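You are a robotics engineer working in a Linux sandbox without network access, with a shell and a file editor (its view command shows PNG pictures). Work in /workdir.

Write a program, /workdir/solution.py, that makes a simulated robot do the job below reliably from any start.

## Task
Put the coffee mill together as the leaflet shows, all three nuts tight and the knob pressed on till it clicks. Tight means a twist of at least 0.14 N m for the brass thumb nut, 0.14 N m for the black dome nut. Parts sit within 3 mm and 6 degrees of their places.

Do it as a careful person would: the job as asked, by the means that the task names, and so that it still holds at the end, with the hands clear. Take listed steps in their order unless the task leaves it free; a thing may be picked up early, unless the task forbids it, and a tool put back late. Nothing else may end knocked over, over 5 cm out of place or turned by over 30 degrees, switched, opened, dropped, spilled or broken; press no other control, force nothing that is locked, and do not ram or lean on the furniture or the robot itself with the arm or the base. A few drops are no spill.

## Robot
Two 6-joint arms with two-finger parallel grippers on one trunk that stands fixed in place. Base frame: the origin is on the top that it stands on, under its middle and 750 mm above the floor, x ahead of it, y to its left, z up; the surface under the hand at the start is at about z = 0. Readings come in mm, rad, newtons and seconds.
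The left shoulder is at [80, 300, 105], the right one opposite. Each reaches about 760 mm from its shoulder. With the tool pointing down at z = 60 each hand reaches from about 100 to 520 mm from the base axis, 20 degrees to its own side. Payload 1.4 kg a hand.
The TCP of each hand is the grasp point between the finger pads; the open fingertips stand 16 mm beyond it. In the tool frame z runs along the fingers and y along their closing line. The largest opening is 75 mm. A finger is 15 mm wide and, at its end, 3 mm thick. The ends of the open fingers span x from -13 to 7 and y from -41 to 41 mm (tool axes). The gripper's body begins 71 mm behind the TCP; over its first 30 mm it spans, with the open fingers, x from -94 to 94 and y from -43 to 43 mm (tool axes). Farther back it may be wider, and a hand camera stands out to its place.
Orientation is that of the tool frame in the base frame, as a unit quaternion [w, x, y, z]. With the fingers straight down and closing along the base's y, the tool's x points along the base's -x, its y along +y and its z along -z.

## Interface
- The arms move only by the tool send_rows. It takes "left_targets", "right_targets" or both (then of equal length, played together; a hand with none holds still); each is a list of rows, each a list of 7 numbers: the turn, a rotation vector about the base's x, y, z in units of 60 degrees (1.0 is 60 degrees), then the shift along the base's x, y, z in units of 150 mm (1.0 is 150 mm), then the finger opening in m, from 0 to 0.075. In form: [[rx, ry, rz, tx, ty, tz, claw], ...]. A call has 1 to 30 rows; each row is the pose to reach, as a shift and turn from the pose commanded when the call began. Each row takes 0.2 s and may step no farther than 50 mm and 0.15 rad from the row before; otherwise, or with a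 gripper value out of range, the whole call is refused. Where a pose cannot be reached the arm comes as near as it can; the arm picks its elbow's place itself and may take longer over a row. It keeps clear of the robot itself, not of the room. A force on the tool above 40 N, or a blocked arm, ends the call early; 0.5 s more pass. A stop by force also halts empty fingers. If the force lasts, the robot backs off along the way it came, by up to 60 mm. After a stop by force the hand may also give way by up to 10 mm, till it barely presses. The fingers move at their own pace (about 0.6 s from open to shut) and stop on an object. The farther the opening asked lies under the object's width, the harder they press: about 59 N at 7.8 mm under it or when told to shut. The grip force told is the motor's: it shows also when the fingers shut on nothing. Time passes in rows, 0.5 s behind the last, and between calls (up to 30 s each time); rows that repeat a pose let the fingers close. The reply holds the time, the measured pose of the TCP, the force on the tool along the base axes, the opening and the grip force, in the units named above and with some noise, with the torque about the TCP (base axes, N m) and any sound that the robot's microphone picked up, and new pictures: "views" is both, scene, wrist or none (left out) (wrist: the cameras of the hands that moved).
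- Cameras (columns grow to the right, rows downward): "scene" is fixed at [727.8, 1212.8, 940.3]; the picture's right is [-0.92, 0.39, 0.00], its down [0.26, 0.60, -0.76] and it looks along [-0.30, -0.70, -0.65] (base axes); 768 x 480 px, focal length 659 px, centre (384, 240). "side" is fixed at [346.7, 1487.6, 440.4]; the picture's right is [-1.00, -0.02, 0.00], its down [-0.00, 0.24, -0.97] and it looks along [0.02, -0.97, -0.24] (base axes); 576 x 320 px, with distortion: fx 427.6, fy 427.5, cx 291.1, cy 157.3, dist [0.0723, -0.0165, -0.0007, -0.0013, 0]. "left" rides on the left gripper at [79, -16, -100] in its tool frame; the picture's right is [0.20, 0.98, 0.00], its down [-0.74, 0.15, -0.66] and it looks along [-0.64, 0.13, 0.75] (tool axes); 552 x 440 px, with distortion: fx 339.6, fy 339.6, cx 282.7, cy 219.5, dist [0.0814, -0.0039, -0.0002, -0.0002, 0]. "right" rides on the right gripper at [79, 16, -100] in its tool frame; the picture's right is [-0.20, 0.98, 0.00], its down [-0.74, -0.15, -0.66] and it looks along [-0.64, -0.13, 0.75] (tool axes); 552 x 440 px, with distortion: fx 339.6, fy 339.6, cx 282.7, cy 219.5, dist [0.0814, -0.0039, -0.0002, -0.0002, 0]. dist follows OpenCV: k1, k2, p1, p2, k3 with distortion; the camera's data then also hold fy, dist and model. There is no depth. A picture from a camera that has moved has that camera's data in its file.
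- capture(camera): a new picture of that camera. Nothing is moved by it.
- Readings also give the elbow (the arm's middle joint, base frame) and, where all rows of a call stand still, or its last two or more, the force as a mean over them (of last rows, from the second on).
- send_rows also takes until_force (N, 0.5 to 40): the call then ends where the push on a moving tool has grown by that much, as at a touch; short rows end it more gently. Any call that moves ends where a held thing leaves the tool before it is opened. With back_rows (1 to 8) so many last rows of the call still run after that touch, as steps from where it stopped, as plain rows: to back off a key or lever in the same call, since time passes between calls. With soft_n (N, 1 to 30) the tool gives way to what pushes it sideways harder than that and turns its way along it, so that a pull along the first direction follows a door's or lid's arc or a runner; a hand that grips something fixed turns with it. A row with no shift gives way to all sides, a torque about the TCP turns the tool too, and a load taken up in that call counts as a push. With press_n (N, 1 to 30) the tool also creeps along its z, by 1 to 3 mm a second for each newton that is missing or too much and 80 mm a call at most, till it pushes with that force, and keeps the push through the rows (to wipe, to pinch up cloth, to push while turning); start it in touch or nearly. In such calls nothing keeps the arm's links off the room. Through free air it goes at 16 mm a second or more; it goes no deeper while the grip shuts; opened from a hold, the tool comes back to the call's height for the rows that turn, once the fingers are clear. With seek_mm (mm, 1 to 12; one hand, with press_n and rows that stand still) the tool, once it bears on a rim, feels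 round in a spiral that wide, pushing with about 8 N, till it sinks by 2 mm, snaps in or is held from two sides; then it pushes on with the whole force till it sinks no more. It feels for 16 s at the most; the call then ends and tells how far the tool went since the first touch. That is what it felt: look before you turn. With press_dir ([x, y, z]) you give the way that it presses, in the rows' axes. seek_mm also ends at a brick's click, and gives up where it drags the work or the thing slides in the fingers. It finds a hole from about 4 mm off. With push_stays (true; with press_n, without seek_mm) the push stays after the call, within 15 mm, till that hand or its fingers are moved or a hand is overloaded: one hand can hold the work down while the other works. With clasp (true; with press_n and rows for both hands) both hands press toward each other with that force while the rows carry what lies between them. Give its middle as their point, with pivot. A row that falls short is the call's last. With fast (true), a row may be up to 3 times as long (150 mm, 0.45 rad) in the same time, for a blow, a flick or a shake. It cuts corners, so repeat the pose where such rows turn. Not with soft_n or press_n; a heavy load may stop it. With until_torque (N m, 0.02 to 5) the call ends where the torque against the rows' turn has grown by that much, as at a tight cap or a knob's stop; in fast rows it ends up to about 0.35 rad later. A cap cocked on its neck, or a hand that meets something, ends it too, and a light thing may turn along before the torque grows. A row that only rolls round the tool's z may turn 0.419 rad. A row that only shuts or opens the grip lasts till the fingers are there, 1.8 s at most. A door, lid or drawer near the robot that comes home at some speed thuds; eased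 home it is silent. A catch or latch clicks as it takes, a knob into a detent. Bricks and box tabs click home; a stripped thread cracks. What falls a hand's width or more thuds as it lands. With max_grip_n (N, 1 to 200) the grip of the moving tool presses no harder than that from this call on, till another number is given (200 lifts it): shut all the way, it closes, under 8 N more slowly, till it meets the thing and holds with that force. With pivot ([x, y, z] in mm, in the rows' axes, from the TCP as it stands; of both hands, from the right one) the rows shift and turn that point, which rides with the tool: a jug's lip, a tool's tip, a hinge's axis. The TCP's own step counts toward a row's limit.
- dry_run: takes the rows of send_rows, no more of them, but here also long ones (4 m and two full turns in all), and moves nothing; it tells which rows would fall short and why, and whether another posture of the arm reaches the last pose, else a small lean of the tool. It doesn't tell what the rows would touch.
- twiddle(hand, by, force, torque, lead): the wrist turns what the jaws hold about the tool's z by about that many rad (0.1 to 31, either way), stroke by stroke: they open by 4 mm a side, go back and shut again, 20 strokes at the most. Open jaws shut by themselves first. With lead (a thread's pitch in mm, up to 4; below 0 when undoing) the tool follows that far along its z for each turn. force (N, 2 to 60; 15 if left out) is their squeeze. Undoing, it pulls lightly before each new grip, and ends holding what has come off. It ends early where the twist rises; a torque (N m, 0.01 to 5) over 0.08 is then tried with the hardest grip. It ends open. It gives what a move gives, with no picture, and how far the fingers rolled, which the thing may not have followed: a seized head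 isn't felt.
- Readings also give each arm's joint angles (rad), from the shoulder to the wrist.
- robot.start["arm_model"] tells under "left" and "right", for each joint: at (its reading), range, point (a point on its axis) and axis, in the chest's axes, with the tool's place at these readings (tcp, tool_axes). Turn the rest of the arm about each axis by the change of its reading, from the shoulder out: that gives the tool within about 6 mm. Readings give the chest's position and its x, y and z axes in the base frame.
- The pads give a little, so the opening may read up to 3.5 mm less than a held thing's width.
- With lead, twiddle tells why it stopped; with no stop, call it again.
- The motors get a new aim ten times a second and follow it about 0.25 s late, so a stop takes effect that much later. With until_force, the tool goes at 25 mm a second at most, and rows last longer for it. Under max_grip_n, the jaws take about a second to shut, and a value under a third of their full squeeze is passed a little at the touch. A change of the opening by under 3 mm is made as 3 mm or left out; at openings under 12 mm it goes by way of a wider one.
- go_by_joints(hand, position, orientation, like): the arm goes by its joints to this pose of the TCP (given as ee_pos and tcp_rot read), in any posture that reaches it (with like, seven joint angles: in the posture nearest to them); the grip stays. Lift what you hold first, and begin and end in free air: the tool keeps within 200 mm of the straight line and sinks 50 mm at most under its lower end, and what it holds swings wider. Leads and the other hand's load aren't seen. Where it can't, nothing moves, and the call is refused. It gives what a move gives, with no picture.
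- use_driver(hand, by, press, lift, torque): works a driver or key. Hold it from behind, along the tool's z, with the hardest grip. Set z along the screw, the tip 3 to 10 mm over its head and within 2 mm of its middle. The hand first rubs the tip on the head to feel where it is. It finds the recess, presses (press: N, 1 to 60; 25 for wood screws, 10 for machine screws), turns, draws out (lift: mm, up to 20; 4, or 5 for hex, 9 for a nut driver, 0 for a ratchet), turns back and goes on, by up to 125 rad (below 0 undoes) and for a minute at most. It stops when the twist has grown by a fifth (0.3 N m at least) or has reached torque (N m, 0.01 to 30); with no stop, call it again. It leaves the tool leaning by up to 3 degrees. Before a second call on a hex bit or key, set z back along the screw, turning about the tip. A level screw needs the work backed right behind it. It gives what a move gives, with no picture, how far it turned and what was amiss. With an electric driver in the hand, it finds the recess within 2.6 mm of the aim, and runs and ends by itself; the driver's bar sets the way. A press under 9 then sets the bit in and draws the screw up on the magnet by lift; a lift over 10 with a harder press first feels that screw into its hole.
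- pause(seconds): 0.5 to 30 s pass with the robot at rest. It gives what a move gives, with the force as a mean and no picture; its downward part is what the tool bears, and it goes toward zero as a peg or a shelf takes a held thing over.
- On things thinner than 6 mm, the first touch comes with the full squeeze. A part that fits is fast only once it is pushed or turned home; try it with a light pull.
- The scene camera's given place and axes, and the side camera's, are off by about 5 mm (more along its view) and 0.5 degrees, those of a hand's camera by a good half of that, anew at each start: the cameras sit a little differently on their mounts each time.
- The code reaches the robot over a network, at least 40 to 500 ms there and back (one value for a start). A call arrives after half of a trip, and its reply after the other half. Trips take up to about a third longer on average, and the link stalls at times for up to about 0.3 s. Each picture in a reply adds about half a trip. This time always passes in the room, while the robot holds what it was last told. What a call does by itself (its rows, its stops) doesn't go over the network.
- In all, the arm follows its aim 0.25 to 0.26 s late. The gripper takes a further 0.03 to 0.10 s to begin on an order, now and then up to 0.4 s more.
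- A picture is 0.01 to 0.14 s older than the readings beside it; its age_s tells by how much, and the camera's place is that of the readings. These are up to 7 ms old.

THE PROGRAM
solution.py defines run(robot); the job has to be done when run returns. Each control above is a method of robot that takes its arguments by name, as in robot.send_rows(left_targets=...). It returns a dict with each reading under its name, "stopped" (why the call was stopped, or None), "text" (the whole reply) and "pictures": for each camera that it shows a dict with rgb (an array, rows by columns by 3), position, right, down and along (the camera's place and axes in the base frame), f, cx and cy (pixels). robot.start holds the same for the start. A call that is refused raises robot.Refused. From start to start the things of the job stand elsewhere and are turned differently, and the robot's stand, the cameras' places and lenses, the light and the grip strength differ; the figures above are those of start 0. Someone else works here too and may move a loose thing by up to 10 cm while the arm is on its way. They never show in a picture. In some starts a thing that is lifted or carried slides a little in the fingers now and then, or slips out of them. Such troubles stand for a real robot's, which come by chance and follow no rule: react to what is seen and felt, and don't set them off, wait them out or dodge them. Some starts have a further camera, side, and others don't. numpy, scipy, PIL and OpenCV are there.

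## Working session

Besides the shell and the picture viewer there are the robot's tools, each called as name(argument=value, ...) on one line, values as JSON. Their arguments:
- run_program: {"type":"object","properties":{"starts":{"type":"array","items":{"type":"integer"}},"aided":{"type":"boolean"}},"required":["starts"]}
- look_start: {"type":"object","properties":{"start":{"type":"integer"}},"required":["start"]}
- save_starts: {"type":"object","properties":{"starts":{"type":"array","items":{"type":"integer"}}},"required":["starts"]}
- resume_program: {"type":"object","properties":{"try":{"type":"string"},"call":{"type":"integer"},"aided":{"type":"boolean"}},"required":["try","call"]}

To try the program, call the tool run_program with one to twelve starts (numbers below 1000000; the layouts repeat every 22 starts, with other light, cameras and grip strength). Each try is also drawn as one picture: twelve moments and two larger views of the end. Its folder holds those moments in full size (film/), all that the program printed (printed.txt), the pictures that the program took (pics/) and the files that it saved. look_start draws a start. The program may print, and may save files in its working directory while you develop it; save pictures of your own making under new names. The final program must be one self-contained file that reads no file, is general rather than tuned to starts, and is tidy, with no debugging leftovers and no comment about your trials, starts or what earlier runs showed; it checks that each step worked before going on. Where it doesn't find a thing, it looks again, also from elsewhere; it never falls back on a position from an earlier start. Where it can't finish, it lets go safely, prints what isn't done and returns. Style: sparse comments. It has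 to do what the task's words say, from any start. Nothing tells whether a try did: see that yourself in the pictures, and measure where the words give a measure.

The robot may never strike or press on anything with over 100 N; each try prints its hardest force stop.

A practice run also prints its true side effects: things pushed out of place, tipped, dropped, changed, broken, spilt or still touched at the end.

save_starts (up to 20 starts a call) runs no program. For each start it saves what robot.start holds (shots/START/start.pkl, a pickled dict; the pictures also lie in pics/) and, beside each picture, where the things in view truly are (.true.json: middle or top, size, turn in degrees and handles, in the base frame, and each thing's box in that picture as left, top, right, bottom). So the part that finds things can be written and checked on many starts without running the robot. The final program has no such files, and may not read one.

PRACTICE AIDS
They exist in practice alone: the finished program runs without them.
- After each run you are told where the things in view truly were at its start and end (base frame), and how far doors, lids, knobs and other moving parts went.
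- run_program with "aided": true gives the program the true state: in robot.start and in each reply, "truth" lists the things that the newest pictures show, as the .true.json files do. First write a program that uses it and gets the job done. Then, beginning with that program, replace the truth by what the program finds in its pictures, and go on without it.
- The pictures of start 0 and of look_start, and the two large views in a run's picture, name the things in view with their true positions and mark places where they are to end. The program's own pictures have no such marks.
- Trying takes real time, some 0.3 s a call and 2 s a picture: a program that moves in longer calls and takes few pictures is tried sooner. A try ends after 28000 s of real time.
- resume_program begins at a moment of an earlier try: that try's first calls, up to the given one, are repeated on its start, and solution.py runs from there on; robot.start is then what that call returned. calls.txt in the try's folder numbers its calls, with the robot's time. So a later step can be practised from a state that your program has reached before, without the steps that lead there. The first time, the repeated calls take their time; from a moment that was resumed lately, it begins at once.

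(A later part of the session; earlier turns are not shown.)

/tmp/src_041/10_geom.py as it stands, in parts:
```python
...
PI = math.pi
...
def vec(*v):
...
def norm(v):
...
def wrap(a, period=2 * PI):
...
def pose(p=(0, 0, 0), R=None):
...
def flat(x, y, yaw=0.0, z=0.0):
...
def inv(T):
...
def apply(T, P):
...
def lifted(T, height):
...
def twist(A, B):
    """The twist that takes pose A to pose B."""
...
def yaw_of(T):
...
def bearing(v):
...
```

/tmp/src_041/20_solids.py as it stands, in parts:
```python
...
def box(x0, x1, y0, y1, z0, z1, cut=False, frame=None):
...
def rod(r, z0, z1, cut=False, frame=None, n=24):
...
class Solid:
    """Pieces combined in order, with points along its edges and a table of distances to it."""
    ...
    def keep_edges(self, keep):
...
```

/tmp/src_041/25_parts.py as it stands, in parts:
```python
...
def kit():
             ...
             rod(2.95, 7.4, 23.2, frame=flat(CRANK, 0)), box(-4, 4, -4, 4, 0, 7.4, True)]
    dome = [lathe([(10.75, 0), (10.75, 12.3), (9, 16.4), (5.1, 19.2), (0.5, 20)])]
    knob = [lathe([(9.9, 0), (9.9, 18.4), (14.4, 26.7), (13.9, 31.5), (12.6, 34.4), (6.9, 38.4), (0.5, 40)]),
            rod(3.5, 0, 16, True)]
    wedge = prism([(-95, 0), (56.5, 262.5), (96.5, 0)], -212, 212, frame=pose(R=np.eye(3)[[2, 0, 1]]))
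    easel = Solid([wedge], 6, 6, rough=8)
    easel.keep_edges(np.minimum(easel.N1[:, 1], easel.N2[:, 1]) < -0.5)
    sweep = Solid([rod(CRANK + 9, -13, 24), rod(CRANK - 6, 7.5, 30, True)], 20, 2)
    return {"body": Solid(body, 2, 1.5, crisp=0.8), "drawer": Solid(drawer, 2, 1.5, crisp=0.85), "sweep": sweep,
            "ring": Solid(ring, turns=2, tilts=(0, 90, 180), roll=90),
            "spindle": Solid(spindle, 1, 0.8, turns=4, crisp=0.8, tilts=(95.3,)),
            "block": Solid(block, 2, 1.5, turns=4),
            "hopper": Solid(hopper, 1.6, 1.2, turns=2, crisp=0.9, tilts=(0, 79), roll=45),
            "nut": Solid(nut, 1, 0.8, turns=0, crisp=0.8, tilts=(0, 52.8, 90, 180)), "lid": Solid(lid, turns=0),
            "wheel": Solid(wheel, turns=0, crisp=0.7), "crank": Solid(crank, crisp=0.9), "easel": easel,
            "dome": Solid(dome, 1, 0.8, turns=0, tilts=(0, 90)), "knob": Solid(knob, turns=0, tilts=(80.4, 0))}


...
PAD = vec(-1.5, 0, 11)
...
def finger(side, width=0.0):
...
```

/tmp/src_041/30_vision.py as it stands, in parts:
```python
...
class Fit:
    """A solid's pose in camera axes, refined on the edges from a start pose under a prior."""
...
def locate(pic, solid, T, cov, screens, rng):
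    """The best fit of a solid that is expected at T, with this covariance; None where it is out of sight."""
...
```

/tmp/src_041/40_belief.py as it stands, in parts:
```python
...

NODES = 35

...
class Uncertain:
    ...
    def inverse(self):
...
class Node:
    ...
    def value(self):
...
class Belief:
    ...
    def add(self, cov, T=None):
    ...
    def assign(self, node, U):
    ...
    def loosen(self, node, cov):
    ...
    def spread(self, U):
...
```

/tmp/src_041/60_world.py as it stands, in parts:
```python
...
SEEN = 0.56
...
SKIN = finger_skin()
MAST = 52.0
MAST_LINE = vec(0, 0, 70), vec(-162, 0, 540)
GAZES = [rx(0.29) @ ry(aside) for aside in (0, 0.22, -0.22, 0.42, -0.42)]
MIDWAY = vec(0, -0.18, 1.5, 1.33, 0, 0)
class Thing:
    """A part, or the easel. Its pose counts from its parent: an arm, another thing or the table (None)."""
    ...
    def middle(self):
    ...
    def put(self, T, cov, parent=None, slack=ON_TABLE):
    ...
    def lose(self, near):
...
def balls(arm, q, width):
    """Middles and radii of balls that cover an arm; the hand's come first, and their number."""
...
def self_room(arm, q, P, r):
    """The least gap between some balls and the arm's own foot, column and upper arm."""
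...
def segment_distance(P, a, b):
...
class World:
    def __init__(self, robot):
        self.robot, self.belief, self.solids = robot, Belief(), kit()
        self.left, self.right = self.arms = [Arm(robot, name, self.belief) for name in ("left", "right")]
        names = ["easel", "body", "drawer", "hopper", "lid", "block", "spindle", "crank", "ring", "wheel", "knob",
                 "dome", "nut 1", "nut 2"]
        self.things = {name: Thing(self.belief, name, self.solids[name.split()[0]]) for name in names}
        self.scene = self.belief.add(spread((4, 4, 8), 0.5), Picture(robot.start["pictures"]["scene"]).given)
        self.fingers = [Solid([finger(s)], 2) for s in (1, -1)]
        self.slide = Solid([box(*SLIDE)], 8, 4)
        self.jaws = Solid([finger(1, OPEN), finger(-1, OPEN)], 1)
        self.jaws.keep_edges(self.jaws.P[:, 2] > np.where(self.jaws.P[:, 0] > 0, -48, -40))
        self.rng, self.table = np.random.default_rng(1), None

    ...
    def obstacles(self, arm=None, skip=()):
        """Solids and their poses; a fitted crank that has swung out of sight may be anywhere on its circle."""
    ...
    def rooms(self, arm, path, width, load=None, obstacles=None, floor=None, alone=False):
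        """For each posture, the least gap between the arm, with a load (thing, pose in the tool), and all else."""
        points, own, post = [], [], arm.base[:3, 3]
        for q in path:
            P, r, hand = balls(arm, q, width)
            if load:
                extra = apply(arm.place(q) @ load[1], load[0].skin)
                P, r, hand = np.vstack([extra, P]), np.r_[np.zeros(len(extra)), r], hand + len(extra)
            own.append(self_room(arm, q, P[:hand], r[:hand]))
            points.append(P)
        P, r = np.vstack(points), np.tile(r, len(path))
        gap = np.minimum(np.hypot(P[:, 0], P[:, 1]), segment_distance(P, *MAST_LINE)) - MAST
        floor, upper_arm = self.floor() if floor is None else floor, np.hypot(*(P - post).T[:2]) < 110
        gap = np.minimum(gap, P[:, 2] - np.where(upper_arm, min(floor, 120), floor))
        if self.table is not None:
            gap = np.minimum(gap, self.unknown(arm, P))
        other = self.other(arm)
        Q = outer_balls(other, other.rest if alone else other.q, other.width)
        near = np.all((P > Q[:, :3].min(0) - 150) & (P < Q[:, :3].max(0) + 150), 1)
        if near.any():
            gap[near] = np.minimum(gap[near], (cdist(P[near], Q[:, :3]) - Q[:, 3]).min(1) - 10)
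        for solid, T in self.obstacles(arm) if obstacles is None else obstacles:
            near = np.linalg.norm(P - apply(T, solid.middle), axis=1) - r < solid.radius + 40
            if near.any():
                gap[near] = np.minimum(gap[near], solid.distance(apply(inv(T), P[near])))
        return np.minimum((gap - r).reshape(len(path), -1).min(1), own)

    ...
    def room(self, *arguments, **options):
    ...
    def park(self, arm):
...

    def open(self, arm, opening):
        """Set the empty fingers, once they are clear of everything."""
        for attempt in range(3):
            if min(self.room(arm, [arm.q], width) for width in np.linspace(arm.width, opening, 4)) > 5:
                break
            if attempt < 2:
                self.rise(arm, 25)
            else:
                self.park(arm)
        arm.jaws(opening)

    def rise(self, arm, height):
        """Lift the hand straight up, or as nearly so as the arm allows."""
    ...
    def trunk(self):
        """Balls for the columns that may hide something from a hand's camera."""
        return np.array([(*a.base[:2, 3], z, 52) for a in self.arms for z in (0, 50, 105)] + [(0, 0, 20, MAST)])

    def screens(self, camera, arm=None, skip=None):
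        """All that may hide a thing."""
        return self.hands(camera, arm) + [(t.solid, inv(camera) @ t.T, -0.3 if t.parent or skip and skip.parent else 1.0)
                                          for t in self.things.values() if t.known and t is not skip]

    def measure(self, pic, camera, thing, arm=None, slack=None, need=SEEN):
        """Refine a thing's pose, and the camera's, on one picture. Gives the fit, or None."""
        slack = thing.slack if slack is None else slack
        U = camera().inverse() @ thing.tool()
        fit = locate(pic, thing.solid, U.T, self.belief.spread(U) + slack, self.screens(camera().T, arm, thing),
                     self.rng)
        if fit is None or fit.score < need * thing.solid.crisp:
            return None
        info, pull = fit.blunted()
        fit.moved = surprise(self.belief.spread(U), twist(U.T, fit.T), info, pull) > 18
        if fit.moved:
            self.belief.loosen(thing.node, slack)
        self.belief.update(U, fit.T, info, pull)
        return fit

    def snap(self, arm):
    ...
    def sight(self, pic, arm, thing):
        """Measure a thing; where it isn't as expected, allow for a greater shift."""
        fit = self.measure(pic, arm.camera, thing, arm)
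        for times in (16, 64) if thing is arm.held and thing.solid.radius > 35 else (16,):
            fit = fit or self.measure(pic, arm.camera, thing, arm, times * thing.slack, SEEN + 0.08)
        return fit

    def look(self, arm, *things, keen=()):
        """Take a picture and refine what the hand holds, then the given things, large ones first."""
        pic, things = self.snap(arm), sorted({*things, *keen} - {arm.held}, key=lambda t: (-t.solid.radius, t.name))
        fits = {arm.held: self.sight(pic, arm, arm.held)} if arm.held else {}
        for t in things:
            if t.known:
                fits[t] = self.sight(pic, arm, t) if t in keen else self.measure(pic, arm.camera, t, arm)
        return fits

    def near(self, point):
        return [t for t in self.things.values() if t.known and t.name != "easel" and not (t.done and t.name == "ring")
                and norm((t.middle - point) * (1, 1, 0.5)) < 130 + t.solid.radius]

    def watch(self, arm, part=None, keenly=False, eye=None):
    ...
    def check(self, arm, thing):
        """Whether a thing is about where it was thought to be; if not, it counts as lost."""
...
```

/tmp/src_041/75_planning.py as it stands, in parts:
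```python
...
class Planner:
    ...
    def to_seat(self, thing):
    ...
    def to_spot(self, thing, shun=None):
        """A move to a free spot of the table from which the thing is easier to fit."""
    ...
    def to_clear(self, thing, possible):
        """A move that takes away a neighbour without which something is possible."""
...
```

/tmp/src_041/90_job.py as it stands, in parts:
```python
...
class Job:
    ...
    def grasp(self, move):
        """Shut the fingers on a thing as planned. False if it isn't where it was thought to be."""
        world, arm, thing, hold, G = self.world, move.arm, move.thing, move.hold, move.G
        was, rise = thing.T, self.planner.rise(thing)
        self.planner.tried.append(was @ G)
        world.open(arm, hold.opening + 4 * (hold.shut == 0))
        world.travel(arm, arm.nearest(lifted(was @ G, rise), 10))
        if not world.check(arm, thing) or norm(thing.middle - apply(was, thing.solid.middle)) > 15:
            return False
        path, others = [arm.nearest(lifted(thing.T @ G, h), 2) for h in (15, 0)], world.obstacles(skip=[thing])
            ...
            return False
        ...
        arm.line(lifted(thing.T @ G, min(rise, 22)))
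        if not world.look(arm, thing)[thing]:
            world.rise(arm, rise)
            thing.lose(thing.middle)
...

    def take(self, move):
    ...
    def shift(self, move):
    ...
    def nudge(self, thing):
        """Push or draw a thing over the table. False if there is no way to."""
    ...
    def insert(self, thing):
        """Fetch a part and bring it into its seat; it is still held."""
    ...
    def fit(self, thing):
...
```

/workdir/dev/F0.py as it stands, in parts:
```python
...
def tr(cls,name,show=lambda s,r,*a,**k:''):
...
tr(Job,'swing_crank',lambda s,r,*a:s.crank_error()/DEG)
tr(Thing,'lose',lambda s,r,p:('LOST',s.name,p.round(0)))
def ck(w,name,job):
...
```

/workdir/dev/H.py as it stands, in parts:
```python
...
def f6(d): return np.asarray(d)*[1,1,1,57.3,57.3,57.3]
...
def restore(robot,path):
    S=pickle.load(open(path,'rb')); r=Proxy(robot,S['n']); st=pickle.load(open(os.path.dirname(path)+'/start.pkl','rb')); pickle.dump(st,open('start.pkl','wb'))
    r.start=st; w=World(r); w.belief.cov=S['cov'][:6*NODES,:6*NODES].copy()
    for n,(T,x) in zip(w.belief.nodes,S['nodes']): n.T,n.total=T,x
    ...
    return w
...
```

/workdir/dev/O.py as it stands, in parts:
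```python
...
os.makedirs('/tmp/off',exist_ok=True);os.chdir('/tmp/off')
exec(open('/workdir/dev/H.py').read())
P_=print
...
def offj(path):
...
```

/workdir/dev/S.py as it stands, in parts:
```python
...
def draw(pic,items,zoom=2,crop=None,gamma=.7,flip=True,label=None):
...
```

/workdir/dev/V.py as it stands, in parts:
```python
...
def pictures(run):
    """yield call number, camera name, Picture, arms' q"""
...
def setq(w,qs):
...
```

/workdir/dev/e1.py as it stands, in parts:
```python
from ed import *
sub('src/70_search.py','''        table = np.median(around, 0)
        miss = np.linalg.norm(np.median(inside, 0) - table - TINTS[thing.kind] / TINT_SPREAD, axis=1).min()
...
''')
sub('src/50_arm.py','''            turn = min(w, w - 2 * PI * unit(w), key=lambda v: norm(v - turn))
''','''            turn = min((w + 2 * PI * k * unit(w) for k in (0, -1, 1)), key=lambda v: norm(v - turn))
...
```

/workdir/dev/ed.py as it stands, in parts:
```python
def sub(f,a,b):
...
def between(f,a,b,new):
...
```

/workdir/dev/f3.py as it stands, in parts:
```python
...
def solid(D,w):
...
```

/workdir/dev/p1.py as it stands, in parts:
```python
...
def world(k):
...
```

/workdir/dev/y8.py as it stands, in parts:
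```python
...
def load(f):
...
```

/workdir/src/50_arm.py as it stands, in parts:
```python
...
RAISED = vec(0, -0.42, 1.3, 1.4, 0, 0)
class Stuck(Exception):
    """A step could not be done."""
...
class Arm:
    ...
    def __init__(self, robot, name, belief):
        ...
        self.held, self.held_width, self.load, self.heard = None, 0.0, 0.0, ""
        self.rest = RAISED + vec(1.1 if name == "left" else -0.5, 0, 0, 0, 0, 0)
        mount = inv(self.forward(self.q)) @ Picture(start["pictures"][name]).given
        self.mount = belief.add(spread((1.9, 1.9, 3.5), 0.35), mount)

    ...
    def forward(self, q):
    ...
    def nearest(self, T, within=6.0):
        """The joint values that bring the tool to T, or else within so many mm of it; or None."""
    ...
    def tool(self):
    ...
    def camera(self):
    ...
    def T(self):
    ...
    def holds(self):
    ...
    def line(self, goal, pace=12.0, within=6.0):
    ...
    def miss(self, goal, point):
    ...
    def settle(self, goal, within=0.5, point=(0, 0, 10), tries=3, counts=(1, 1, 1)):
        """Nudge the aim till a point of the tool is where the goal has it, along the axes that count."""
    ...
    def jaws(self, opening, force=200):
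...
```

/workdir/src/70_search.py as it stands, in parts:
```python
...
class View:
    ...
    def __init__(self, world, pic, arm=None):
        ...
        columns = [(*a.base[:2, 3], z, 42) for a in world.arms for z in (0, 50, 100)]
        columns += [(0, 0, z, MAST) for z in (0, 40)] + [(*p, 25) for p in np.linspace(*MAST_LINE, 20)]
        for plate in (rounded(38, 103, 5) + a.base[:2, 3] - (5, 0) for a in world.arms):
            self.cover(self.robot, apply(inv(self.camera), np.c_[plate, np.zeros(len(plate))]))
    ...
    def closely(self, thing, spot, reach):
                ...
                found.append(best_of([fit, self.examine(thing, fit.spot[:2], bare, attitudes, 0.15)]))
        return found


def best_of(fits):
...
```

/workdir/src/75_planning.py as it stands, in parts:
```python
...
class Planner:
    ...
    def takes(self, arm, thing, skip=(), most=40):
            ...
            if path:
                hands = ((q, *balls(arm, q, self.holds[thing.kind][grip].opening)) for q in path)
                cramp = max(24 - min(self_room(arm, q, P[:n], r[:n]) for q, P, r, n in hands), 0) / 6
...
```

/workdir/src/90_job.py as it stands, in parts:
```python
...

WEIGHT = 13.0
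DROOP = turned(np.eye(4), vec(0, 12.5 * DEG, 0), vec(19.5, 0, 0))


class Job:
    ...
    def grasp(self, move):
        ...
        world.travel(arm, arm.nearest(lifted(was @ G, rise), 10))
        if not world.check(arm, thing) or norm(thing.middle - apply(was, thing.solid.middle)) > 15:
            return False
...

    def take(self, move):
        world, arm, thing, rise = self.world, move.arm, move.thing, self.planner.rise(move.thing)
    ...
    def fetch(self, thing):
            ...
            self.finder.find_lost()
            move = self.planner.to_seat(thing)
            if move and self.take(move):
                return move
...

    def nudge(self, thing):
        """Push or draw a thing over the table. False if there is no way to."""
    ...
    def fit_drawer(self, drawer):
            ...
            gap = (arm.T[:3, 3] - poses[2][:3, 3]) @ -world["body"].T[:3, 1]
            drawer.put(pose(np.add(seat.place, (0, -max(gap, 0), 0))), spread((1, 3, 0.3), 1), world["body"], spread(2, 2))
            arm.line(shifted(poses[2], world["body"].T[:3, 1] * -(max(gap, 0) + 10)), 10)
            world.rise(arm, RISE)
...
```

```bash
cd /workdir/dev; cat > e2.py <<'E'
from ed import *
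# mast
sub('src/25_parts.py','''    return {"body": Solid(body, 2, 1.5, crisp=0.8), "drawer": Solid(drawer, 2, 1.5, crisp=0.85), "sweep": sweep,
''','''    mast = Solid([rod(50, 0, 48, n=40), box(-35, 35, -35, 35, 48, 62), rod(31, 62, 90), rod(27, 90, 105)], 3, 3, rough=1)
    return {"body": Solid(body, 2, 1.5, crisp=0.8), "drawer": Solid(drawer, 2, 1.5, crisp=0.85),
            "sweep": sweep, "mast": mast,
''')
sub('src/40_belief.py','NODES = 35','NODES = 36')
sub('src/60_world.py','''MAST = 52.0
MAST_LINE = vec(0, 0, 70), vec(-162, 0, 540)
''','''POLE, HEAD = (vec(0, 0, 90), vec(-160, 0, 545)), vec(-110, 0, 640)
''')
sub('src/60_world.py','''        self.fingers = [Solid([finger(s)], 2) for s in (1, -1)]
''','''        self.mast = Thing(self.belief, "mast", self.solids["mast"])
        self.mast.put(np.eye(4), spread((3, 3, 1), 0.3), None, spread(2, 0.3))
        self.fingers = [Solid([finger(s)], 2) for s in (1, -1)]
''')
sub('src/60_world.py','''        gap = np.minimum(np.hypot(P[:, 0], P[:, 1]), segment_distance(P, *MAST_LINE)) - MAST
''','''        gap = np.minimum(segment_distance(P, *POLE) - 36, np.linalg.norm(P - HEAD, axis=1) - 120)
''')
sub('src/60_world.py','''        for solid, T in self.obstacles(arm) if obstacles is None else obstacles:
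''','''        for solid, T in [(self.mast.solid, self.mast.T)] + (self.obstacles(arm) if obstacles is None else obstacles):
''')
sub('src/60_world.py','''        return np.array([(*a.base[:2, 3], z, 52) for a in self.arms for z in (0, 50, 105)] + [(0, 0, 20, MAST)])
''','''        columns = [(*a.base[:2, 3], z, 52) for a in self.arms for z in (0, 50, 105)]
        return np.array(columns + [(0, 0, 20, 52), (0, 0, 80, 32)])
''')
between('src/60_world.py','''        return self.hands(camera, arm) + [(t.solid, inv(camera) @ t.T, -0.3''','''    def measure(''','''        things = [t for t in (*self.things.values(), self.mast) if t.known and t is not skip]
        return self.hands(camera, arm) + [
            (t.solid, inv(camera) @ t.T, -0.3 if t.parent or skip and skip.parent else 1.0) for t in things]

''')
sub('src/60_world.py','''        pic, things = self.snap(arm), sorted({*things, *keen} - {arm.held}, key=lambda t: (-t.solid.radius, t.name))
''','''        things += (self.mast,) * any(norm(t.middle[:2]) < 130 + t.solid.radius and not t.parent for t in keen)
        pic, things = self.snap(arm), sorted({*things, *keen} - {arm.held}, key=lambda t: (-t.solid.radius, t.name))
''')
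sub('src/70_search.py','''        columns += [(0, 0, z, MAST) for z in (0, 40)] + [(*p, 25) for p in np.linspace(*MAST_LINE, 20)]
''','''        columns += [(0, 0, z, 52) for z in (0, 40)] + [(*p, 25) for p in np.linspace(*POLE, 20)]
''')
# ring's turn
sub('src/60_world.py','''            fit = fit or self.measure(pic, arm.camera, thing, arm, times * thing.slack, SEEN + 0.08)
        return fit
''','''            fit = fit or self.measure(pic, arm.camera, thing, arm, times * thing.slack, SEEN + 0.08)
        if fit and thing.name == "ring" and thing.parent in (None, arm) and self.orient(pic, arm, thing, fit):
            return self.measure(pic, arm.camera, thing, arm)
        return fit

    def orient(self, pic, arm, ring, fit):
        """The ring's lugs hardly show from afar. Turn it in the belief if it fits better so, and say whether."""
        screens, cov = self.screens(arm.camera().T, arm, ring), spread(0.5, (1, 1, 8))
        starts = (fit.T @ flat(0, 0, turn) for turn in np.arange(2, 11) * PI / 12)
        best = max((Fit(pic, ring.solid, T, T, cov, screens) for T in starts), key=lambda f: f.score)
        if best.score < fit.score + 0.05:
            return False
        self.belief.assign(ring.node, ring.node.value() @ flat(0, 0, yaw_of(inv(fit.T) @ best.T)))
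        self.belief.loosen(ring.node, spread(0, (0, 0, 5)))
        return True
''')
# standing back
sub('src/50_arm.py','''        self.rest = RAISED + vec(1.1 if name == "left" else -0.5, 0, 0, 0, 0, 0)
''','''        self.rest = self.usual_rest = RAISED + vec(1.1 if name == "left" else -0.5, 0, 0, 0, 0, 0)
''')
sub('src/60_world.py','''    def open(self, arm, opening):
''','''    def stand_back(self, thing=None):
        """Park both arms; one that has the thing at its foot turns its side to it. Gives whether an arm moved."""
        before = [arm.q for arm in self.arms]
        for arm in self.arms:
            way = thing and (thing.middle - arm.base[:3, 3])[:2]
            if thing and norm(way) < 200:
                swings = wrap(bearing(way) + vec(PI, -PI) / 2)
                swings = swings[(swings > arm.lo[0] + 0.1) & (swings < arm.hi[0] - 0.1)]
                arm.rest = RAISED + (self.rng.choice(swings), 0, 0, 0, 0, 0)
        for arm in sorted(self.arms, key=lambda a: a.T[2, 3]):
            self.park(arm)
        return any(arm.q is not q for arm, q in zip(self.arms, before))

    def open(self, arm, opening):
''')
between('src/90_job.py','''            move = self.planner.to_seat(thing)
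            if move and self.take''','''    def nudge(self''','''            move = self.planner.to_seat(thing) or self.world.stand_back() and self.planner.to_seat(thing)
            if move and self.take(move):
                return move
            if not move:
                self.rearrange(thing)
        raise Stuck(f"the {thing.name} could not be taken")

    def rearrange(self, thing):
        planner = self.planner
        try:
            self.world.stand_back(thing)
            move = planner.to_spot(thing) or planner.to_clear(thing, planner.can_take)
            if move or not self.nudge(thing):
                move = move or planner.to_clear(thing, planner.nudging)
                if not move:
                    thing.lose(thing.middle)
                    raise Stuck(f"the {thing.name} is out of reach")
                self.shift(move)
        finally:
            for arm in self.world.arms:
                arm.rest = arm.usual_rest

''')
# grasp
between('src/90_job.py','''        if not world.check(arm, thing) or norm(thing.middle - apply(was''','''    def take(self''','''        if not world.check(arm, thing) or norm(twist(was @ G, thing.T @ G) * (1, 1, 1, 50, 50, 50)) > 22:
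            return False
        path, others = [arm.nearest(lifted(thing.T @ G, h), 2) for h in (15, 0)], world.obstacles(skip=[thing])
        if any(q is None for q in path) or world.room(arm, path, hold.opening, None, others, -2) < -2:
            return False
        arm.opening = hold.opening
        arm.line(lifted(thing.T @ G, min(rise, 22)))
        was = thing.T
        if not world.look(arm, keen=[thing])[thing] or norm(twist(was, thing.T)[3:]) > 0.4:
            world.rise(arm, rise)
            thing.lose(thing.middle)
            return False
        goal = lifted(thing.T @ G, 1)
        if arm.line(goal, 6) and norm(arm.miss(goal, PAD)) < 9:
            world.look(arm, thing)
            arm.settle(thing.T @ G, 0.8)
            arm.jaws(hold.shut)
            if abs(arm.width + 1.5 * (1 if hold.shut == 0 else -1) - hold.width) < 4:
                return True
            arm.jaws(hold.opening)
        self.planner.whim += 0.5
        world.rise(arm, rise)
        return False

''')
sub('src/90_job.py','''            drawer.put(pose(np.add(seat.place, (0, -max(gap, 0), 0))), spread((1, 3, 0.3), 1), world["body"], spread(2, 2))
''','''            drawer.put(pose(np.add(seat.place, (0, -max(gap, 0), 0))), 2 * IN_SLOT, world["body"], IN_SLOT)
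''')
sub('src/90_job.py','''WEIGHT = 13.0
''','''WEIGHT = 13.0
IN_SLOT = spread((0.7, 2.2, 0.25), (0.3, 0.3, 0.6))
''')
between('src/75_planning.py','''                hands = ((q, *balls(arm, q, self.holds''','''        return found

    def staleness''','''                opening = self.holds[thing.kind][grip].opening
                hands = ((q, *balls(arm, q, opening)) for q in path)
                cramp = max(24 - min(self_room(arm, q, P[:n], r[:n]) for q, P, r, n in hands), 0) / 6
                cramp += max(12 - self.world.room(arm, path[:1], opening, None, obstacles, -50, True), 0) / 3
                found[grip] = cost[grip] + cramp + self.staleness(thing.T @ self.tools[thing.kind][grip]), path
''')
E
python e2.py; cat ed.py; grep -n MAST ../src/*.py; python - <<'E'
from O import *
w=off0=None
E
python - <<'E'
import sys;sys.path.insert(0,'/workdir/dev')
from S import *
st=pickle.load(open('/workdir/runs/041_start351/start.pkl','rb'))
class F: start=st
w=World(F);print(w.left.lo,w.left.hi,w.right.lo,w.right.hi,len(w.belief.nodes))
E
```

```text
def sub(f,a,b):
    f='/workdir/'+f;s=open(f).read(); assert s.count(a)==1,(f,a,s.count(a)); open(f,'w').write(s.replace(a,b))
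def between(f,a,b,new):
    f='/workdir/'+f;s=open(f).read(); i=s.index(a); j=s.index(b,i) if b else len(s); open(f,'w').write(s[:i]+new+s[j:])
[-3.02 -1.54  0.36 -1.54 -1.54 -2.06] [2.58 2.06 3.05 1.54 1.54 2.06] [-2.58 -1.54  0.36 -1.54 -1.54 -2.06] [3.02 2.06 3.05 1.54 1.54 2.06] 36
```

```bash
cd /workdir/dev; grep -n "def orient\|def stand_back\|IN_SLOT\|usual_rest" ../src/*.py | cut -c1-140; cat > e3.py <<'E'
from ed import *
sub('src/90_job.py','''        was = thing.T
        if not world.look(arm, keen=[thing])[thing] or norm(twist(was, thing.T)[3:]) > 0.4:
''','''        if not world.look(arm, thing)[thing]:
''')
sub('src/60_world.py','''thing.parent in (None, arm) and self.orient''','''not thing.parent and self.orient''')
sub('dev/H.py','''w.belief.cov=S['cov'][:6*NODES,:6*NODES].copy()''','''k_=len(S['cov']); w.belief.cov[:k_,:k_]=S['cov']''')
sub('dev/F0.py','''tr(Thing,'lose',''','''tr(World,'orient',lambda s,r,*a:('TURNED',r) if r else None)
tr(World,'stand_back',lambda s,r,*a:(r,[round(x.rest[0],2) for x in s.arms]))
tr(Thing,'lose',''')
E
python e3.py; grep -n "ring\|TROUBLE\|CK" ../runs/041_start335/log.txt | head -60 | cut -c1-150
```

```text
../src/50_arm.py:59:        self.rest = self.usual_rest = RAISED + vec(1.1 if name == "left" else -0.5, 0, 0, 0, 0, 0)
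../src/60_world.py:266:    def stand_back(self, thing=None):
../src/60_world.py:366:    def orient(self, pic, arm, ring, fit):
../src/90_job.py:4:IN_SLOT = spread((0.7, 2.2, 0.25), (0.3, 0.3, 0.6))
../src/90_job.py:116:                arm.rest = arm.usual_rest
../src/90_job.py:237:            drawer.put(pose(np.add(seat.place, (0, -max(gap, 0), 0))), 2 * IN_SLOT, world["body"], IN_SLOT)
21:  note ('ring', 'worth 0.65', array([  99., -101.,   11.]), 'yaw 94 tilt 0', None)
23:   see#9 ring FAILED 0.48 p1.00 [ 1.5  4.  -0.  -0.  -0.1 -0.6]
30:   see#33 ring s0.67 p0.72 inn [ 0.9 -1.1 -0.7 -0.1  0.1 -6.4] MOVED
44:== CK survey call 48 t 193.9 real 505
63:== CK body call 68 t 227.0 real 569
122:== CK drawer call 182 t 391.6 real 756
123:  to_seat ring left w42 lean18 q[-1.45  0.46  1.6   0.87 -0.26 -0.91]
124:   see#187 ring s0.67 p1.00 inn [-1.2  0.8  0.1 -0.   0.2 -4.1] 
126:   see#189 ring s0.66 p1.00 inn [ 0.4 -0.6  0.3 -0.1 -0.1 -4. ] MOVED
127:   see#191 ring s0.66 p1.00 inn [ 0.  -0.2  0.3  0.  -0.  -3.3] MOVED
128:   see#197 ring FAILED 0.56 p0.89 [ 0.1 -0.3 -0.4  0.2  0.5 -2.9]
129:   see#197 ring FAILED 0.56 p0.89 [-0.  -0.2 -0.5  0.2  0.6 -4.3]
130:  take (True, 'ring', 40.2, 'level 14.0/14.0', 'call', 197, 't', 413.1, None)
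131:   see#199 ring s0.64 p0.90 inn [ 0.3 -0.3 -0.2  0.2 -0.3  4.3] 
133:   see#201 ring s0.63 p0.90 inn [ 0.  -0.3  0.  -0.4  0.3 -0.1] 
136:   see#205 ring s0.64 p0.90 inn [ 1.  -1.   0.8 -0.5  0.  -1.9] 
139:   see#215 ring s0.65 p0.90 inn [ 1.1 -0.9  0.9 -0.4 -0.3  1.5] 
142:   see#216 ring FAILED 0.43 p0.64 [-0.7  0.3  0.4  0.5  2.2 -0.4]
143:   see#216 ring FAILED 0.46 p0.64 [-2.  -0.1  0.3 -0.2  3.8  8.4]
144:  ACROSS ring (True, True) [ 1.8 -1.1 15.4 -0.5 -0.4 -0.1] -> [ 2.3 -2.1 15.9 -0.8 -0.6  1.3] 217
146:   see#222 ring s0.62 p0.91 inn [ 0.9 -0.7  0.7 -0.1 -0.  -1.3] 
149:   see#231 ring s0.64 p0.90 inn [-0.8  0.6 -0.5  0.  -0.3 -3. ] MOVED
152:   see#236 ring s0.63 p0.89 inn [-0.2  0.1 -0.2 -0.   0.1 -2.3] 
155:   see#246 ring s0.66 p0.91 inn [ 0.2 -0.2  0.2 -0.3 -0.4 -2.2] 
158:   see#247 ring FAILED 0.36 p0.66 [-1.2  0.1  0.9  1.2  3.7 -1.2]
159:   see#247 ring FAILED 0.38 p0.66 [-1.7  0.1  1.3  0.6  5.2 -2.2]
160:  ACROSS ring (True, True) [ 1.3 -1.  15.7 -0.1 -0.1  1.1] -> [ 1.3 -1.2 15.9 -0.4 -0.5 -0.9] 248
162:   see#252 ring s0.64 p0.90 inn [ 1.8 -1.2  1.3 -0.7 -0.6  0.2] 
165:   see#261 ring s0.64 p0.88 inn [-0.5  0.4 -0.3  0.  -0.3  1.4] 
168:   see#265 ring s0.65 p0.90 inn [ 0.2 -0.1  0.2 -0.1 -0.2 -2. ] 
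171:   see#274 ring s0.63 p0.89 inn [ 0.3 -0.2  0.2 -0.5 -0.5 -0.1] 
174:   see#277 ring s0.65 p0.88 inn [ 0.1 -0.1  0.1 -0.5 -0.4  1.1] 
176:   see#279 ring s0.65 p0.89 inn [ 0.1  0.1  0.  -0.1 -0.6  1.6] 
179:   see#280 ring FAILED 0.35 p0.64 [0.6 0.1 0.7 0.3 0.4 0.6]
180:   see#280 ring FAILED 0.35 p0.64 [1.4 0.7 1.4 0.5 1.3 8.9]
181:  ACROSS ring (True, True) [-0.9  0.1 21.9  0.1  0.2  0.1] -> [-0.8  0.1 21.9  0.  -0.4  1.6] 281
182:   see#283 ring s0.64 p0.89 inn [ 0.6 -0.5  0.4 -0.4 -0.1 -0.2] 
185:   see#287 ring s0.64 p0.89 inn [-0.3  0.1 -0.2 -0.2 -0.  -0.3] 
188:   see#297 ring s0.67 p0.90 inn [-0.1  0.1 -0.1 -0.2 -0.4 -1.8] 
191:   see#298 ring FAILED 0.34 p0.65 [ 0.2 -1.5  0.2 -1.  -0.7 -0.5]
192:   see#298 ring FAILED 0.36 p0.65 [-2.3 -2.6 -0.6 -1.5 -0.  -1.4]
193:  ACROSS ring (True, True) [ 1.3 -1.5 16.9  0.1  0.1  0.1] -> [ 1.7 -0.4 16.9 -0.  -0.2 -1.7] 299
195:   see#303 ring s0.66 p0.90 inn [ 0.1 -0.2  0.1 -0.3  0.2 -1.4] 
198:   see#312 ring s0.66 p0.88 inn [ 0.1 -0.   0.1 -0.3 -0.1 -0.6] 
201:   see#317 ring s0.66 p0.90 inn [ 0.2 -0.   0.1  0.1 -0.1  0.4] 
204:   see#327 ring s0.66 p0.90 inn [ 0.2 -0.1  0.1 -0.  -0.3  2.8] 
207:   see#328 ring FAILED 0.37 p0.64 [-0.3 -0.6  0.5 -0.   1.9 -1.2]
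208:   see#328 ring FAILED 0.39 p0.64 [-2.7 -2.2 -0.2 -2.   3.1 -0.6]
209:  ACROSS ring (True, True) [ 2.   0.2 17.4 -0.   0.1  1. ] -> [ 1.7  0.  17.6 -0.  -0.2  3.6] 329
211:   see#334 ring s0.64 p0.89 inn [ 0.1 -0.2  0.1 -0.3  0.1 -2.5] 
214:   see#343 ring s0.66 p0.88 inn [ 0.  -0.   0.  -0.3 -0.1  0.4] 
217:   see#348 ring s0.64 p0.88 inn [ 0.3 -0.1  0.2 -0.1 -0.2  1.7] 
220:   see#357 ring s0.64 p0.89 inn [ 0.1 -0.   0.1  0.1 -0.2  3.3] MOVED
223:!! TROUBLE Stuck('the ring does not go in') call 358 work advance advance fit insert
224:   see#362 ring s0.57 p0.89 inn [-0.5  0.2 -0.4 -0.   0.8 -0.1] 
226:   see#368 ring s0.65 p0.98 inn [ 0.9 -0.3  0.3 -0.1  0.1  0.5] 
227:  put ('ring', array([-1.1, -2. , -0. ,  0. , -0. ,  0.8]), None)
228:  to_seat ring left w42 lean24 q[-1.44  0.34  1.81  0.57 -0.14 -0.28]
229:   see#376 ring s0.75 p0.89 inn [ 0.2 -0.  -0.4 -0.1 -0.  -0.4] 
231:   see#378 ring s0.63 p1.00 inn [-0.3 -0.8 -0.1 -0.1 -0.1 -1.1] 
```

```bash
cd /workdir/dev; cat > k2.py <<'E'
from V import *
import glob
draw_=lambda *a:None
P_=lambda *a:None
def orient(self,pic,arm,ring,fit):
    screens, cov = self.screens(arm.camera().T, arm, ring), spread(0.5, (1, 1, 8))
    s=[Fit(pic, ring.solid, T, T, cov, screens) for T in (fit.T @ flat(0, 0, turn) for turn in np.arange(2, 11) * PI / 12)]
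    print('  own %.2f'%fit.score,'others',np.array([f.score for f in s]).round(2));return False
World.orient=orient
for d in sorted(glob.glob('/workdir/runs/041_start*'))+sorted(glob.glob('/workdir/runs/040_start*')):
    run=os.path.basename(d)
    if not os.path.exists(d+'/ck_drawer.pkl'): continue
    w,P=offj(run+'/ck_drawer.pkl');n0=w.robot.n
    L=[int(m[1]) for l in open(d+'/log.txt') for m in [re.match(r'\s+see#(\d+) ring s',l)] if m and int(m[1])>n0]
    if not L: continue
    for n,cam,pic,qs in pictures(run):
        if n==L[0]:
            setq(w,qs);arm=w.left if cam=='left' else w.right;arm.width=66
            print(run,n,end='');f=w.sight(pic,arm,w['ring'])
            if not f: print(' none')
            break
E
timeout 550 python k2.py
```

```text
041_start332 122   see#117 ring s0.79 p1.00 inn [-0.5  1.   0.6 -0.1  0.1 -0.1] 
  own 0.79 others [0.69 0.7  0.68 0.69 0.68 0.69 0.7  0.71 0.72]
041_start334 115   see#109 ring s0.74 p1.00 inn [ 1.3 -0.9 -0.7  0.3 -0.3  0.4] 
  own 0.74 others [0.66 0.68 0.69 0.67 0.65 0.64 0.61 0.62 0.64]
041_start335 187   see#182 ring s0.67 p1.00 inn [-1.1  0.7 -0.   0.   0.2 -4.6] MOVED
  own 0.67 others [0.66 0.63 0.65 0.68 0.74 0.69 0.67 0.65 0.66]
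041_start337 147   see#142 ring s0.74 p1.00 inn [-0.3  0.2 -0.8  0.  -0.  -0.6] 
  own 0.74 others [0.63 0.65 0.63 0.63 0.63 0.62 0.64 0.62 0.63]
041_start338 125   see#120 ring s0.78 p1.00 inn [ 0.6  1.5 -0.5  0.3 -0.1 -0. ] 
  own 0.78 others [0.73 0.7  0.71 0.69 0.68 0.69 0.7  0.71 0.71]
041_start340 139   see#133 ring s0.63 p0.96 inn [ 0.6 -2.3  0.6  0.  -0.1  0.1] 
  own 0.63 others [0.53 0.53 0.5  0.52 0.53 0.53 0.57 0.57 0.56]
041_start341 207   see#184 ring s0.72 p1.00 inn [-5.1 -1.5  1.4 -0.1  0.4 -0.1] 
  own 0.72 others [0.64 0.64 0.64 0.64 0.63 0.62 0.64 0.62 0.62]
041_start343 148   see#143 ring s0.78 p1.00 inn [ 0.4  0.9  0.   0.3 -0.  -0.1] 
  own 0.78 others [0.74 0.72 0.72 0.72 0.71 0.72 0.72 0.71 0.71]
041_start344 164   see#159 ring s0.78 p1.00 inn [ 1.  -0.6 -0.3 -0.  -0.  -0.4] 
  own 0.78 others [0.69 0.69 0.68 0.69 0.7  0.72 0.72 0.72 0.71]
041_start347 143   see#138 ring s0.77 p1.00 inn [ 0.5 -0.  -0.2  0.1  0.1 -0. ] 
  own 0.77 others [0.7  0.71 0.69 0.67 0.68 0.68 0.66 0.68 0.7 ]
041_start349 96   see#91 ring s0.75 p1.00 inn [-0.4  0.5 -0.3  0.   0.3 -0.6] 
  own 0.75 others [0.67 0.64 0.63 0.63 0.62 0.64 0.66 0.67 0.67]
041_start351 555   see#550 ring s0.71 p1.00 inn [-1.8 -1.7  0.8 -0.2 -0.1 -0.2] 
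  own 0.71 others [0.64 0.64 0.63 0.61 0.6  0.61 0.6  0.59 0.61]
```

```bash
cd /workdir/dev; grep -n "dome\|TROUBLE\|CK" ../runs/041_start335/log.txt | sed -n '/CK crank/,$p' | head -24 | cut -c1-150
```

```text
645:== CK crank call 936 t 1739.0 real 2742
646:  to_seat none dome
647:  to_spot dome right w21 lean18 q[ 2.33  0.21  2.08  0.93 -0.27  1.  ] to 421/-85/-135 tilt0
648:   see#949 dome s0.58 p1.00 inn [-9.8 -0.3  2.4 -0.4  0.7  0.4] MOVED
649:  take (False, 'dome', 45.0, 'level 45.9/2.5', 'call', 949, 't', 1761.2, None)
650:  to_seat none dome
651:  to_spot none dome
652:  nudging ('dome', '384/-105/-1', 'right', 0, 'lean', 18.00000000000001, array([-65.31, -61.18,  14.78]), array([ 61.82, -35.69,   0.  ]))
653:   see#1988 dome s0.63 p1.00 inn [-2.1  1.1 -0.6  0.1  0.2 -0.3] 
654:  lose ('LOST', 'dome', array([-14., -87.,  10.]))
655:  note ('dome', 'worth 0.49', array([-15., -69.,  10.]), 'yaw -3 tilt 0', None)
657:  to_seat none dome
658:  to_spot none dome
659:  lose ('LOST', 'dome', array([-15., -69.,  10.]))
660:!! TROUBLE Stuck('the dome is out of reach') call 2104 work advance advance fit_nut insert fetch rearrange
661:  note ('dome', 'worth 0.80', array([-14., -69.,  10.]), 'yaw 1 tilt 0', None)
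663:  to_seat none dome
664:  to_spot dome right w21 lean42 q[ 2.07 -0.55  2.74  0.17 -0.31 -0.4 ] to 305/-78/-15 tilt0
665:   see#2125 dome s0.79 p1.00 inn [-3.3  3.  -0.6 -0.   0.3 -1.1] 
667:   see#2128 dome s0.84 p1.00 inn [-0.1  1.8 -0.2 -0.1 -0.1 -0.7] 
669:   see#2131 dome s0.81 p1.00 inn [ 0.2  1.  -0.3 -0.1 -0.1  0.5] 
671:  take (False, 'dome', 41.5, 'level 72.9/2.5', 'call', 2136, 't', 2028.6, None)
672:  to_seat none dome
673:  to_spot dome right w21 lean36 q[ 2.51 -0.14  2.62  0.48 -0.62  1.7 ] to 421/-85/119 tilt0
```

```bash
cd /workdir/dev; python - <<'E'
from ed import *
sub('src/60_world.py','fit.score + 0.05:','fit.score + 0.025:')
E
cat > k3.py <<'E'
from V import *
w,P=offj('041_start335/ck_crank.pkl')
ims=[]
for n,cam,pic,qs in pictures('041_start335'):
    if n in (949,1988,2125,2128,2131):
        setq(w,qs);arm=w.left if cam=='left' else w.right;arm.width=45
        f=w.measure(pic,arm.camera,w.mast,arm)
        print(n,cam,w.mast.T[:3,3],arm.T[:3,3],arm.forward(arm.q)[:3,3])
        ims.append(draw(pic,[(w.mast.solid,inv(arm.camera().T)@w.mast.T,w.screens(arm.camera().T,arm,w.mast))],1))
cv2.imwrite('/workdir/view/a.png',np.hstack(ims[:3]))
E
python k3.py
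```

```text
949 right [0. 0. 0.] [-42.32 -71.6   62.91] [-57.52 -60.14  70.21]
1988 right [0. 0. 0.] [-70.16 -61.92  60.35] [-85.52 -50.2   75.46]
2125 right [0. 0. 0.] [-17.58 -76.64  64.38] [-31.3  -63.64  82.82]
2128 right [0. 0. 0.] [-19.55 -75.17  47.33] [-33.63 -61.77  65.87]
2131 right [0. 0. 0.] [-19.76 -74.76  47.11] [-33.83 -61.37  65.69]
```

View /workdir/view/a.png

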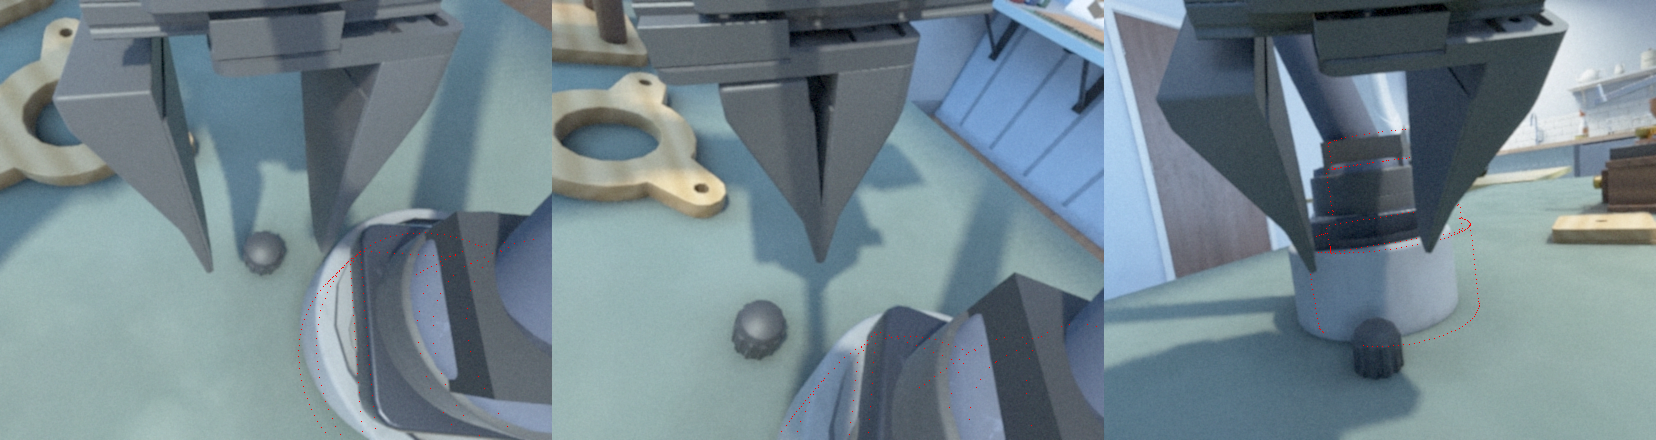

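```bash
cd /workdir/dev; cat > k3.py <<'E'
from V import *
w,P=offj('041_start335/ck_crank.pkl')
ims=[]
m=w.mast.solid; m.keep_edges(m.P[:,2]<48.5 if 0 else (np.hypot(*m.P[:,:2].T)>49.6))
for n,cam,pic,qs in pictures('041_start335'):
    if n in (949,1988,2125,2128,2131):
        setq(w,qs);arm=w.left if cam=='left' else w.right;arm.width=45
        U=arm.camera().inverse()@w.mast.tool()
        print(np.sqrt(np.diag(w.belief.spread(U)))*[1,1,1,57,57,57])
        for sl in (2,8):
            f=locate(pic,m,U.T,w.belief.spread(U)+spread(sl,.3),w.screens(arm.camera().T,arm,w.mast),w.rng)
            print(n,sl,f and ('%.2f p%.2f'%(f.score,f.part),f6(twist(U.T,f.T))))
        if f: ims.append(draw(pic,[(m,f.T,w.screens(arm.camera().T,arm,w.mast))],1))
cv2.imwrite('/workdir/view/a.png',np.hstack(ims[:3]))
E
python k3.py
```

```text
[4.56 4.34 2.51 0.55 0.69 0.61]
949 2 ('0.73 p0.66', array([-12.87,   1.32,  -2.61,   1.1 ,   0.26,  -0.17]))
949 8 ('0.74 p0.66', array([-12.88,   1.32,  -2.62,   1.1 ,   0.25,  -0.09]))
[4.37 4.1  2.11 0.48 0.63 0.53]
1988 2 ('0.66 p0.23', array([-17.03,   3.69,  -9.18,   0.18,   0.26,   0.15]))
1988 8 ('0.66 p0.24', array([-18.18,   4.15, -10.7 ,   0.39,   0.82,   0.13]))
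[4.01 3.98 1.9  0.48 0.58 0.49]
2125 2 ('0.57 p0.79', array([-11.22,   3.71,   3.01,   0.9 ,   0.9 ,  -0.01]))
2125 8 ('0.59 p0.79', array([-10.93,   4.74,   3.31,   1.12,  -0.05,  -0.01]))
[4.   3.95 1.87 0.48 0.58 0.49]
2128 2 ('0.64 p0.65', array([-11.37,   4.63,   2.83,   1.25,   0.75,  -0.19]))
2128 8 ('0.65 p0.65', array([-11.37,   4.71,   2.74,   1.17,   0.74,  -0.14]))
[4.   3.95 1.87 0.48 0.58 0.49]
2131 2 ('0.61 p0.64', array([-11.3 ,   4.58,   2.63,   0.98,   0.85,  -0.17]))
2131 8 ('0.61 p0.65', array([-11.31,   4.51,   2.69,   1.03,   0.8 ,  -0.12]))
```

View /workdir/view/a.png

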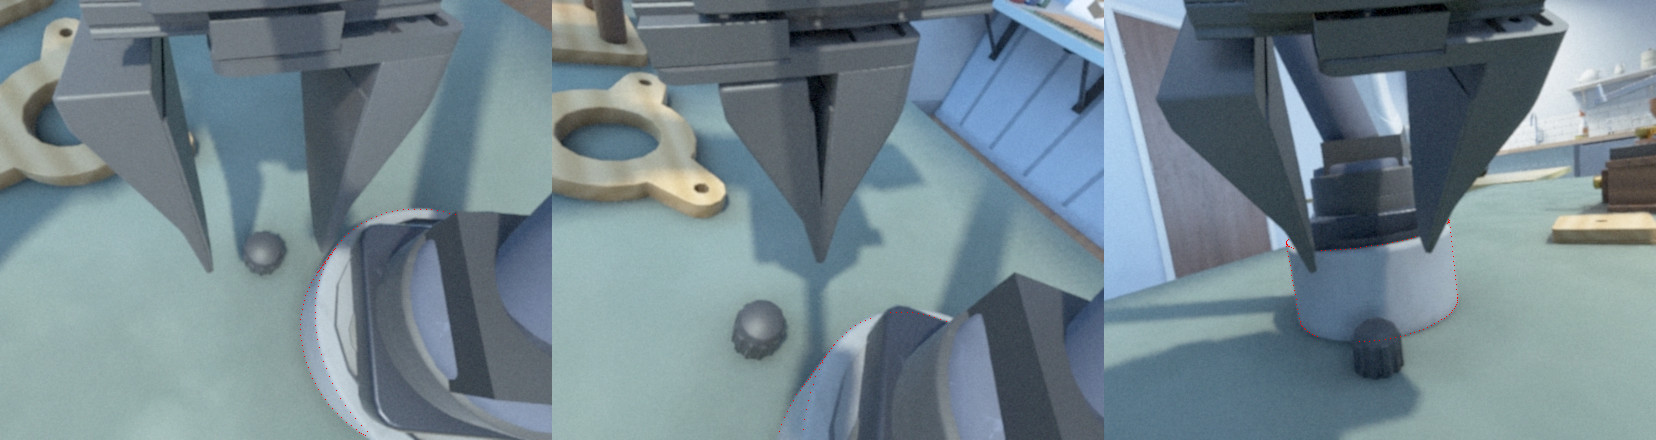

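```bash
cd /workdir/dev; cat > e4.py <<'E'
from ed import *
sub('src/25_parts.py','''    mast = Solid([rod(50, 0, 48, n=40), box(-35, 35, -35, 35, 48, 62), rod(31, 62, 90), rod(27, 90, 105)], 3, 3, rough=1)
''','''    foot = [rod(50, 0, 48, n=40), box(-35, 35, -35, 35, 48, 62), rod(31, 62, 90), rod(27, 90, 105)]
    mast = Solid(foot, 3, 3, turns=0, crisp=0.9, rough=1)
    mast.keep_edges(np.hypot(*mast.P.T[:2]) > 49.6)
''')
sub('src/60_world.py','self.mast.put(np.eye(4), spread((3, 3, 1), 0.3), None, spread(2, 0.3))','self.mast.put(np.eye(4), spread((5, 5, 1.5), 0.3), None, spread(3, 0.3))')
E
python e4.py; cd ..; python dev/build.py; awk 'length>120 {print FILENAME": "FNR": "$0}' src/*.py; cat dev/build.py
```

```text
src/70_search.py: 86:         probes = np.vstack([apply(BOARD, np.c_[DRAWINGS + BLANKS, np.zeros(12)]), [(x, -120, 0) for x in (-150, 0, 150)]])
src/70_search.py: 132:         slopes = [(pic.sample(pic.tone, uv[around] + d) - pic.sample(pic.tone, uv[around] - d)).mean(1) for d in np.eye(2)]
src/70_search.py: 176:         fits = self.sightings(thing, spot, reach, 3) + [self.examine(thing, spot[:2], bare, solid.attitudes(solid.stances[0]))]
src/75_planning.py: 59:     "drawer": Seat("body", (0, FRONT, SILL), [107.4], 109, 1.5, 38, 31, frame=pose((0, 107.35, 0)) @ FORWARD, spot=(0, 4.5)),
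src/75_planning.py: 163:         if thing.name != "body" and self.world.room(arm, path[:2], opening, None, [(thing.solid, way[0])], -2, True) < -0.5:
src/75_planning.py: 252:             spots = np.array([flat(x, y, yaw) for x in range(60, 520, 30) for y in range(-210, 720, 30) for yaw in TURNS])
src/75_planning.py: 322:             gap, end = [cdist(outline + way[:2] * d, taken).min() for d in np.linspace(0, far, 6)], shifted(thing.T, way * far)
src/75_planning.py: 498:         cost[(gaps(sites, LANE, fixed) < 10) | moved & ((gaps(sites, FOOT, fixed) < 22) | ~self.on_table(sites, FOOT))] = np.inf
src/75_planning.py: 516:             alike = (np.linalg.norm(sites[:, :3, 3] - sites[k, :3, 3], axis=1) < 30) & (sites[:, :3, 0] @ sites[k, :3, 0] > 0.9)
src/78_finder.py: 243:         for height, turn in itertools.product(np.arange(0, 1 if clamped else seat.gates[0], 11), TURNS if crank else [0]):
src/90_job.py: 197:         thing.put(place, spread((0.6, 0.6, 0.4), (0.5, 0.5, 2)), fitting.parent, LOOSE.get(thing.name, spread(1.0, 2.0)))
import glob,sys
def source(extra=''):
    return ''.join(open(f).read() for f in sorted(glob.glob('/workdir/src/*.py')))+extra
if __name__=='__main__':
    open('/workdir/solution.py','w').write(source(''.join(open(f).read() for f in sys.argv[1:])))
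```

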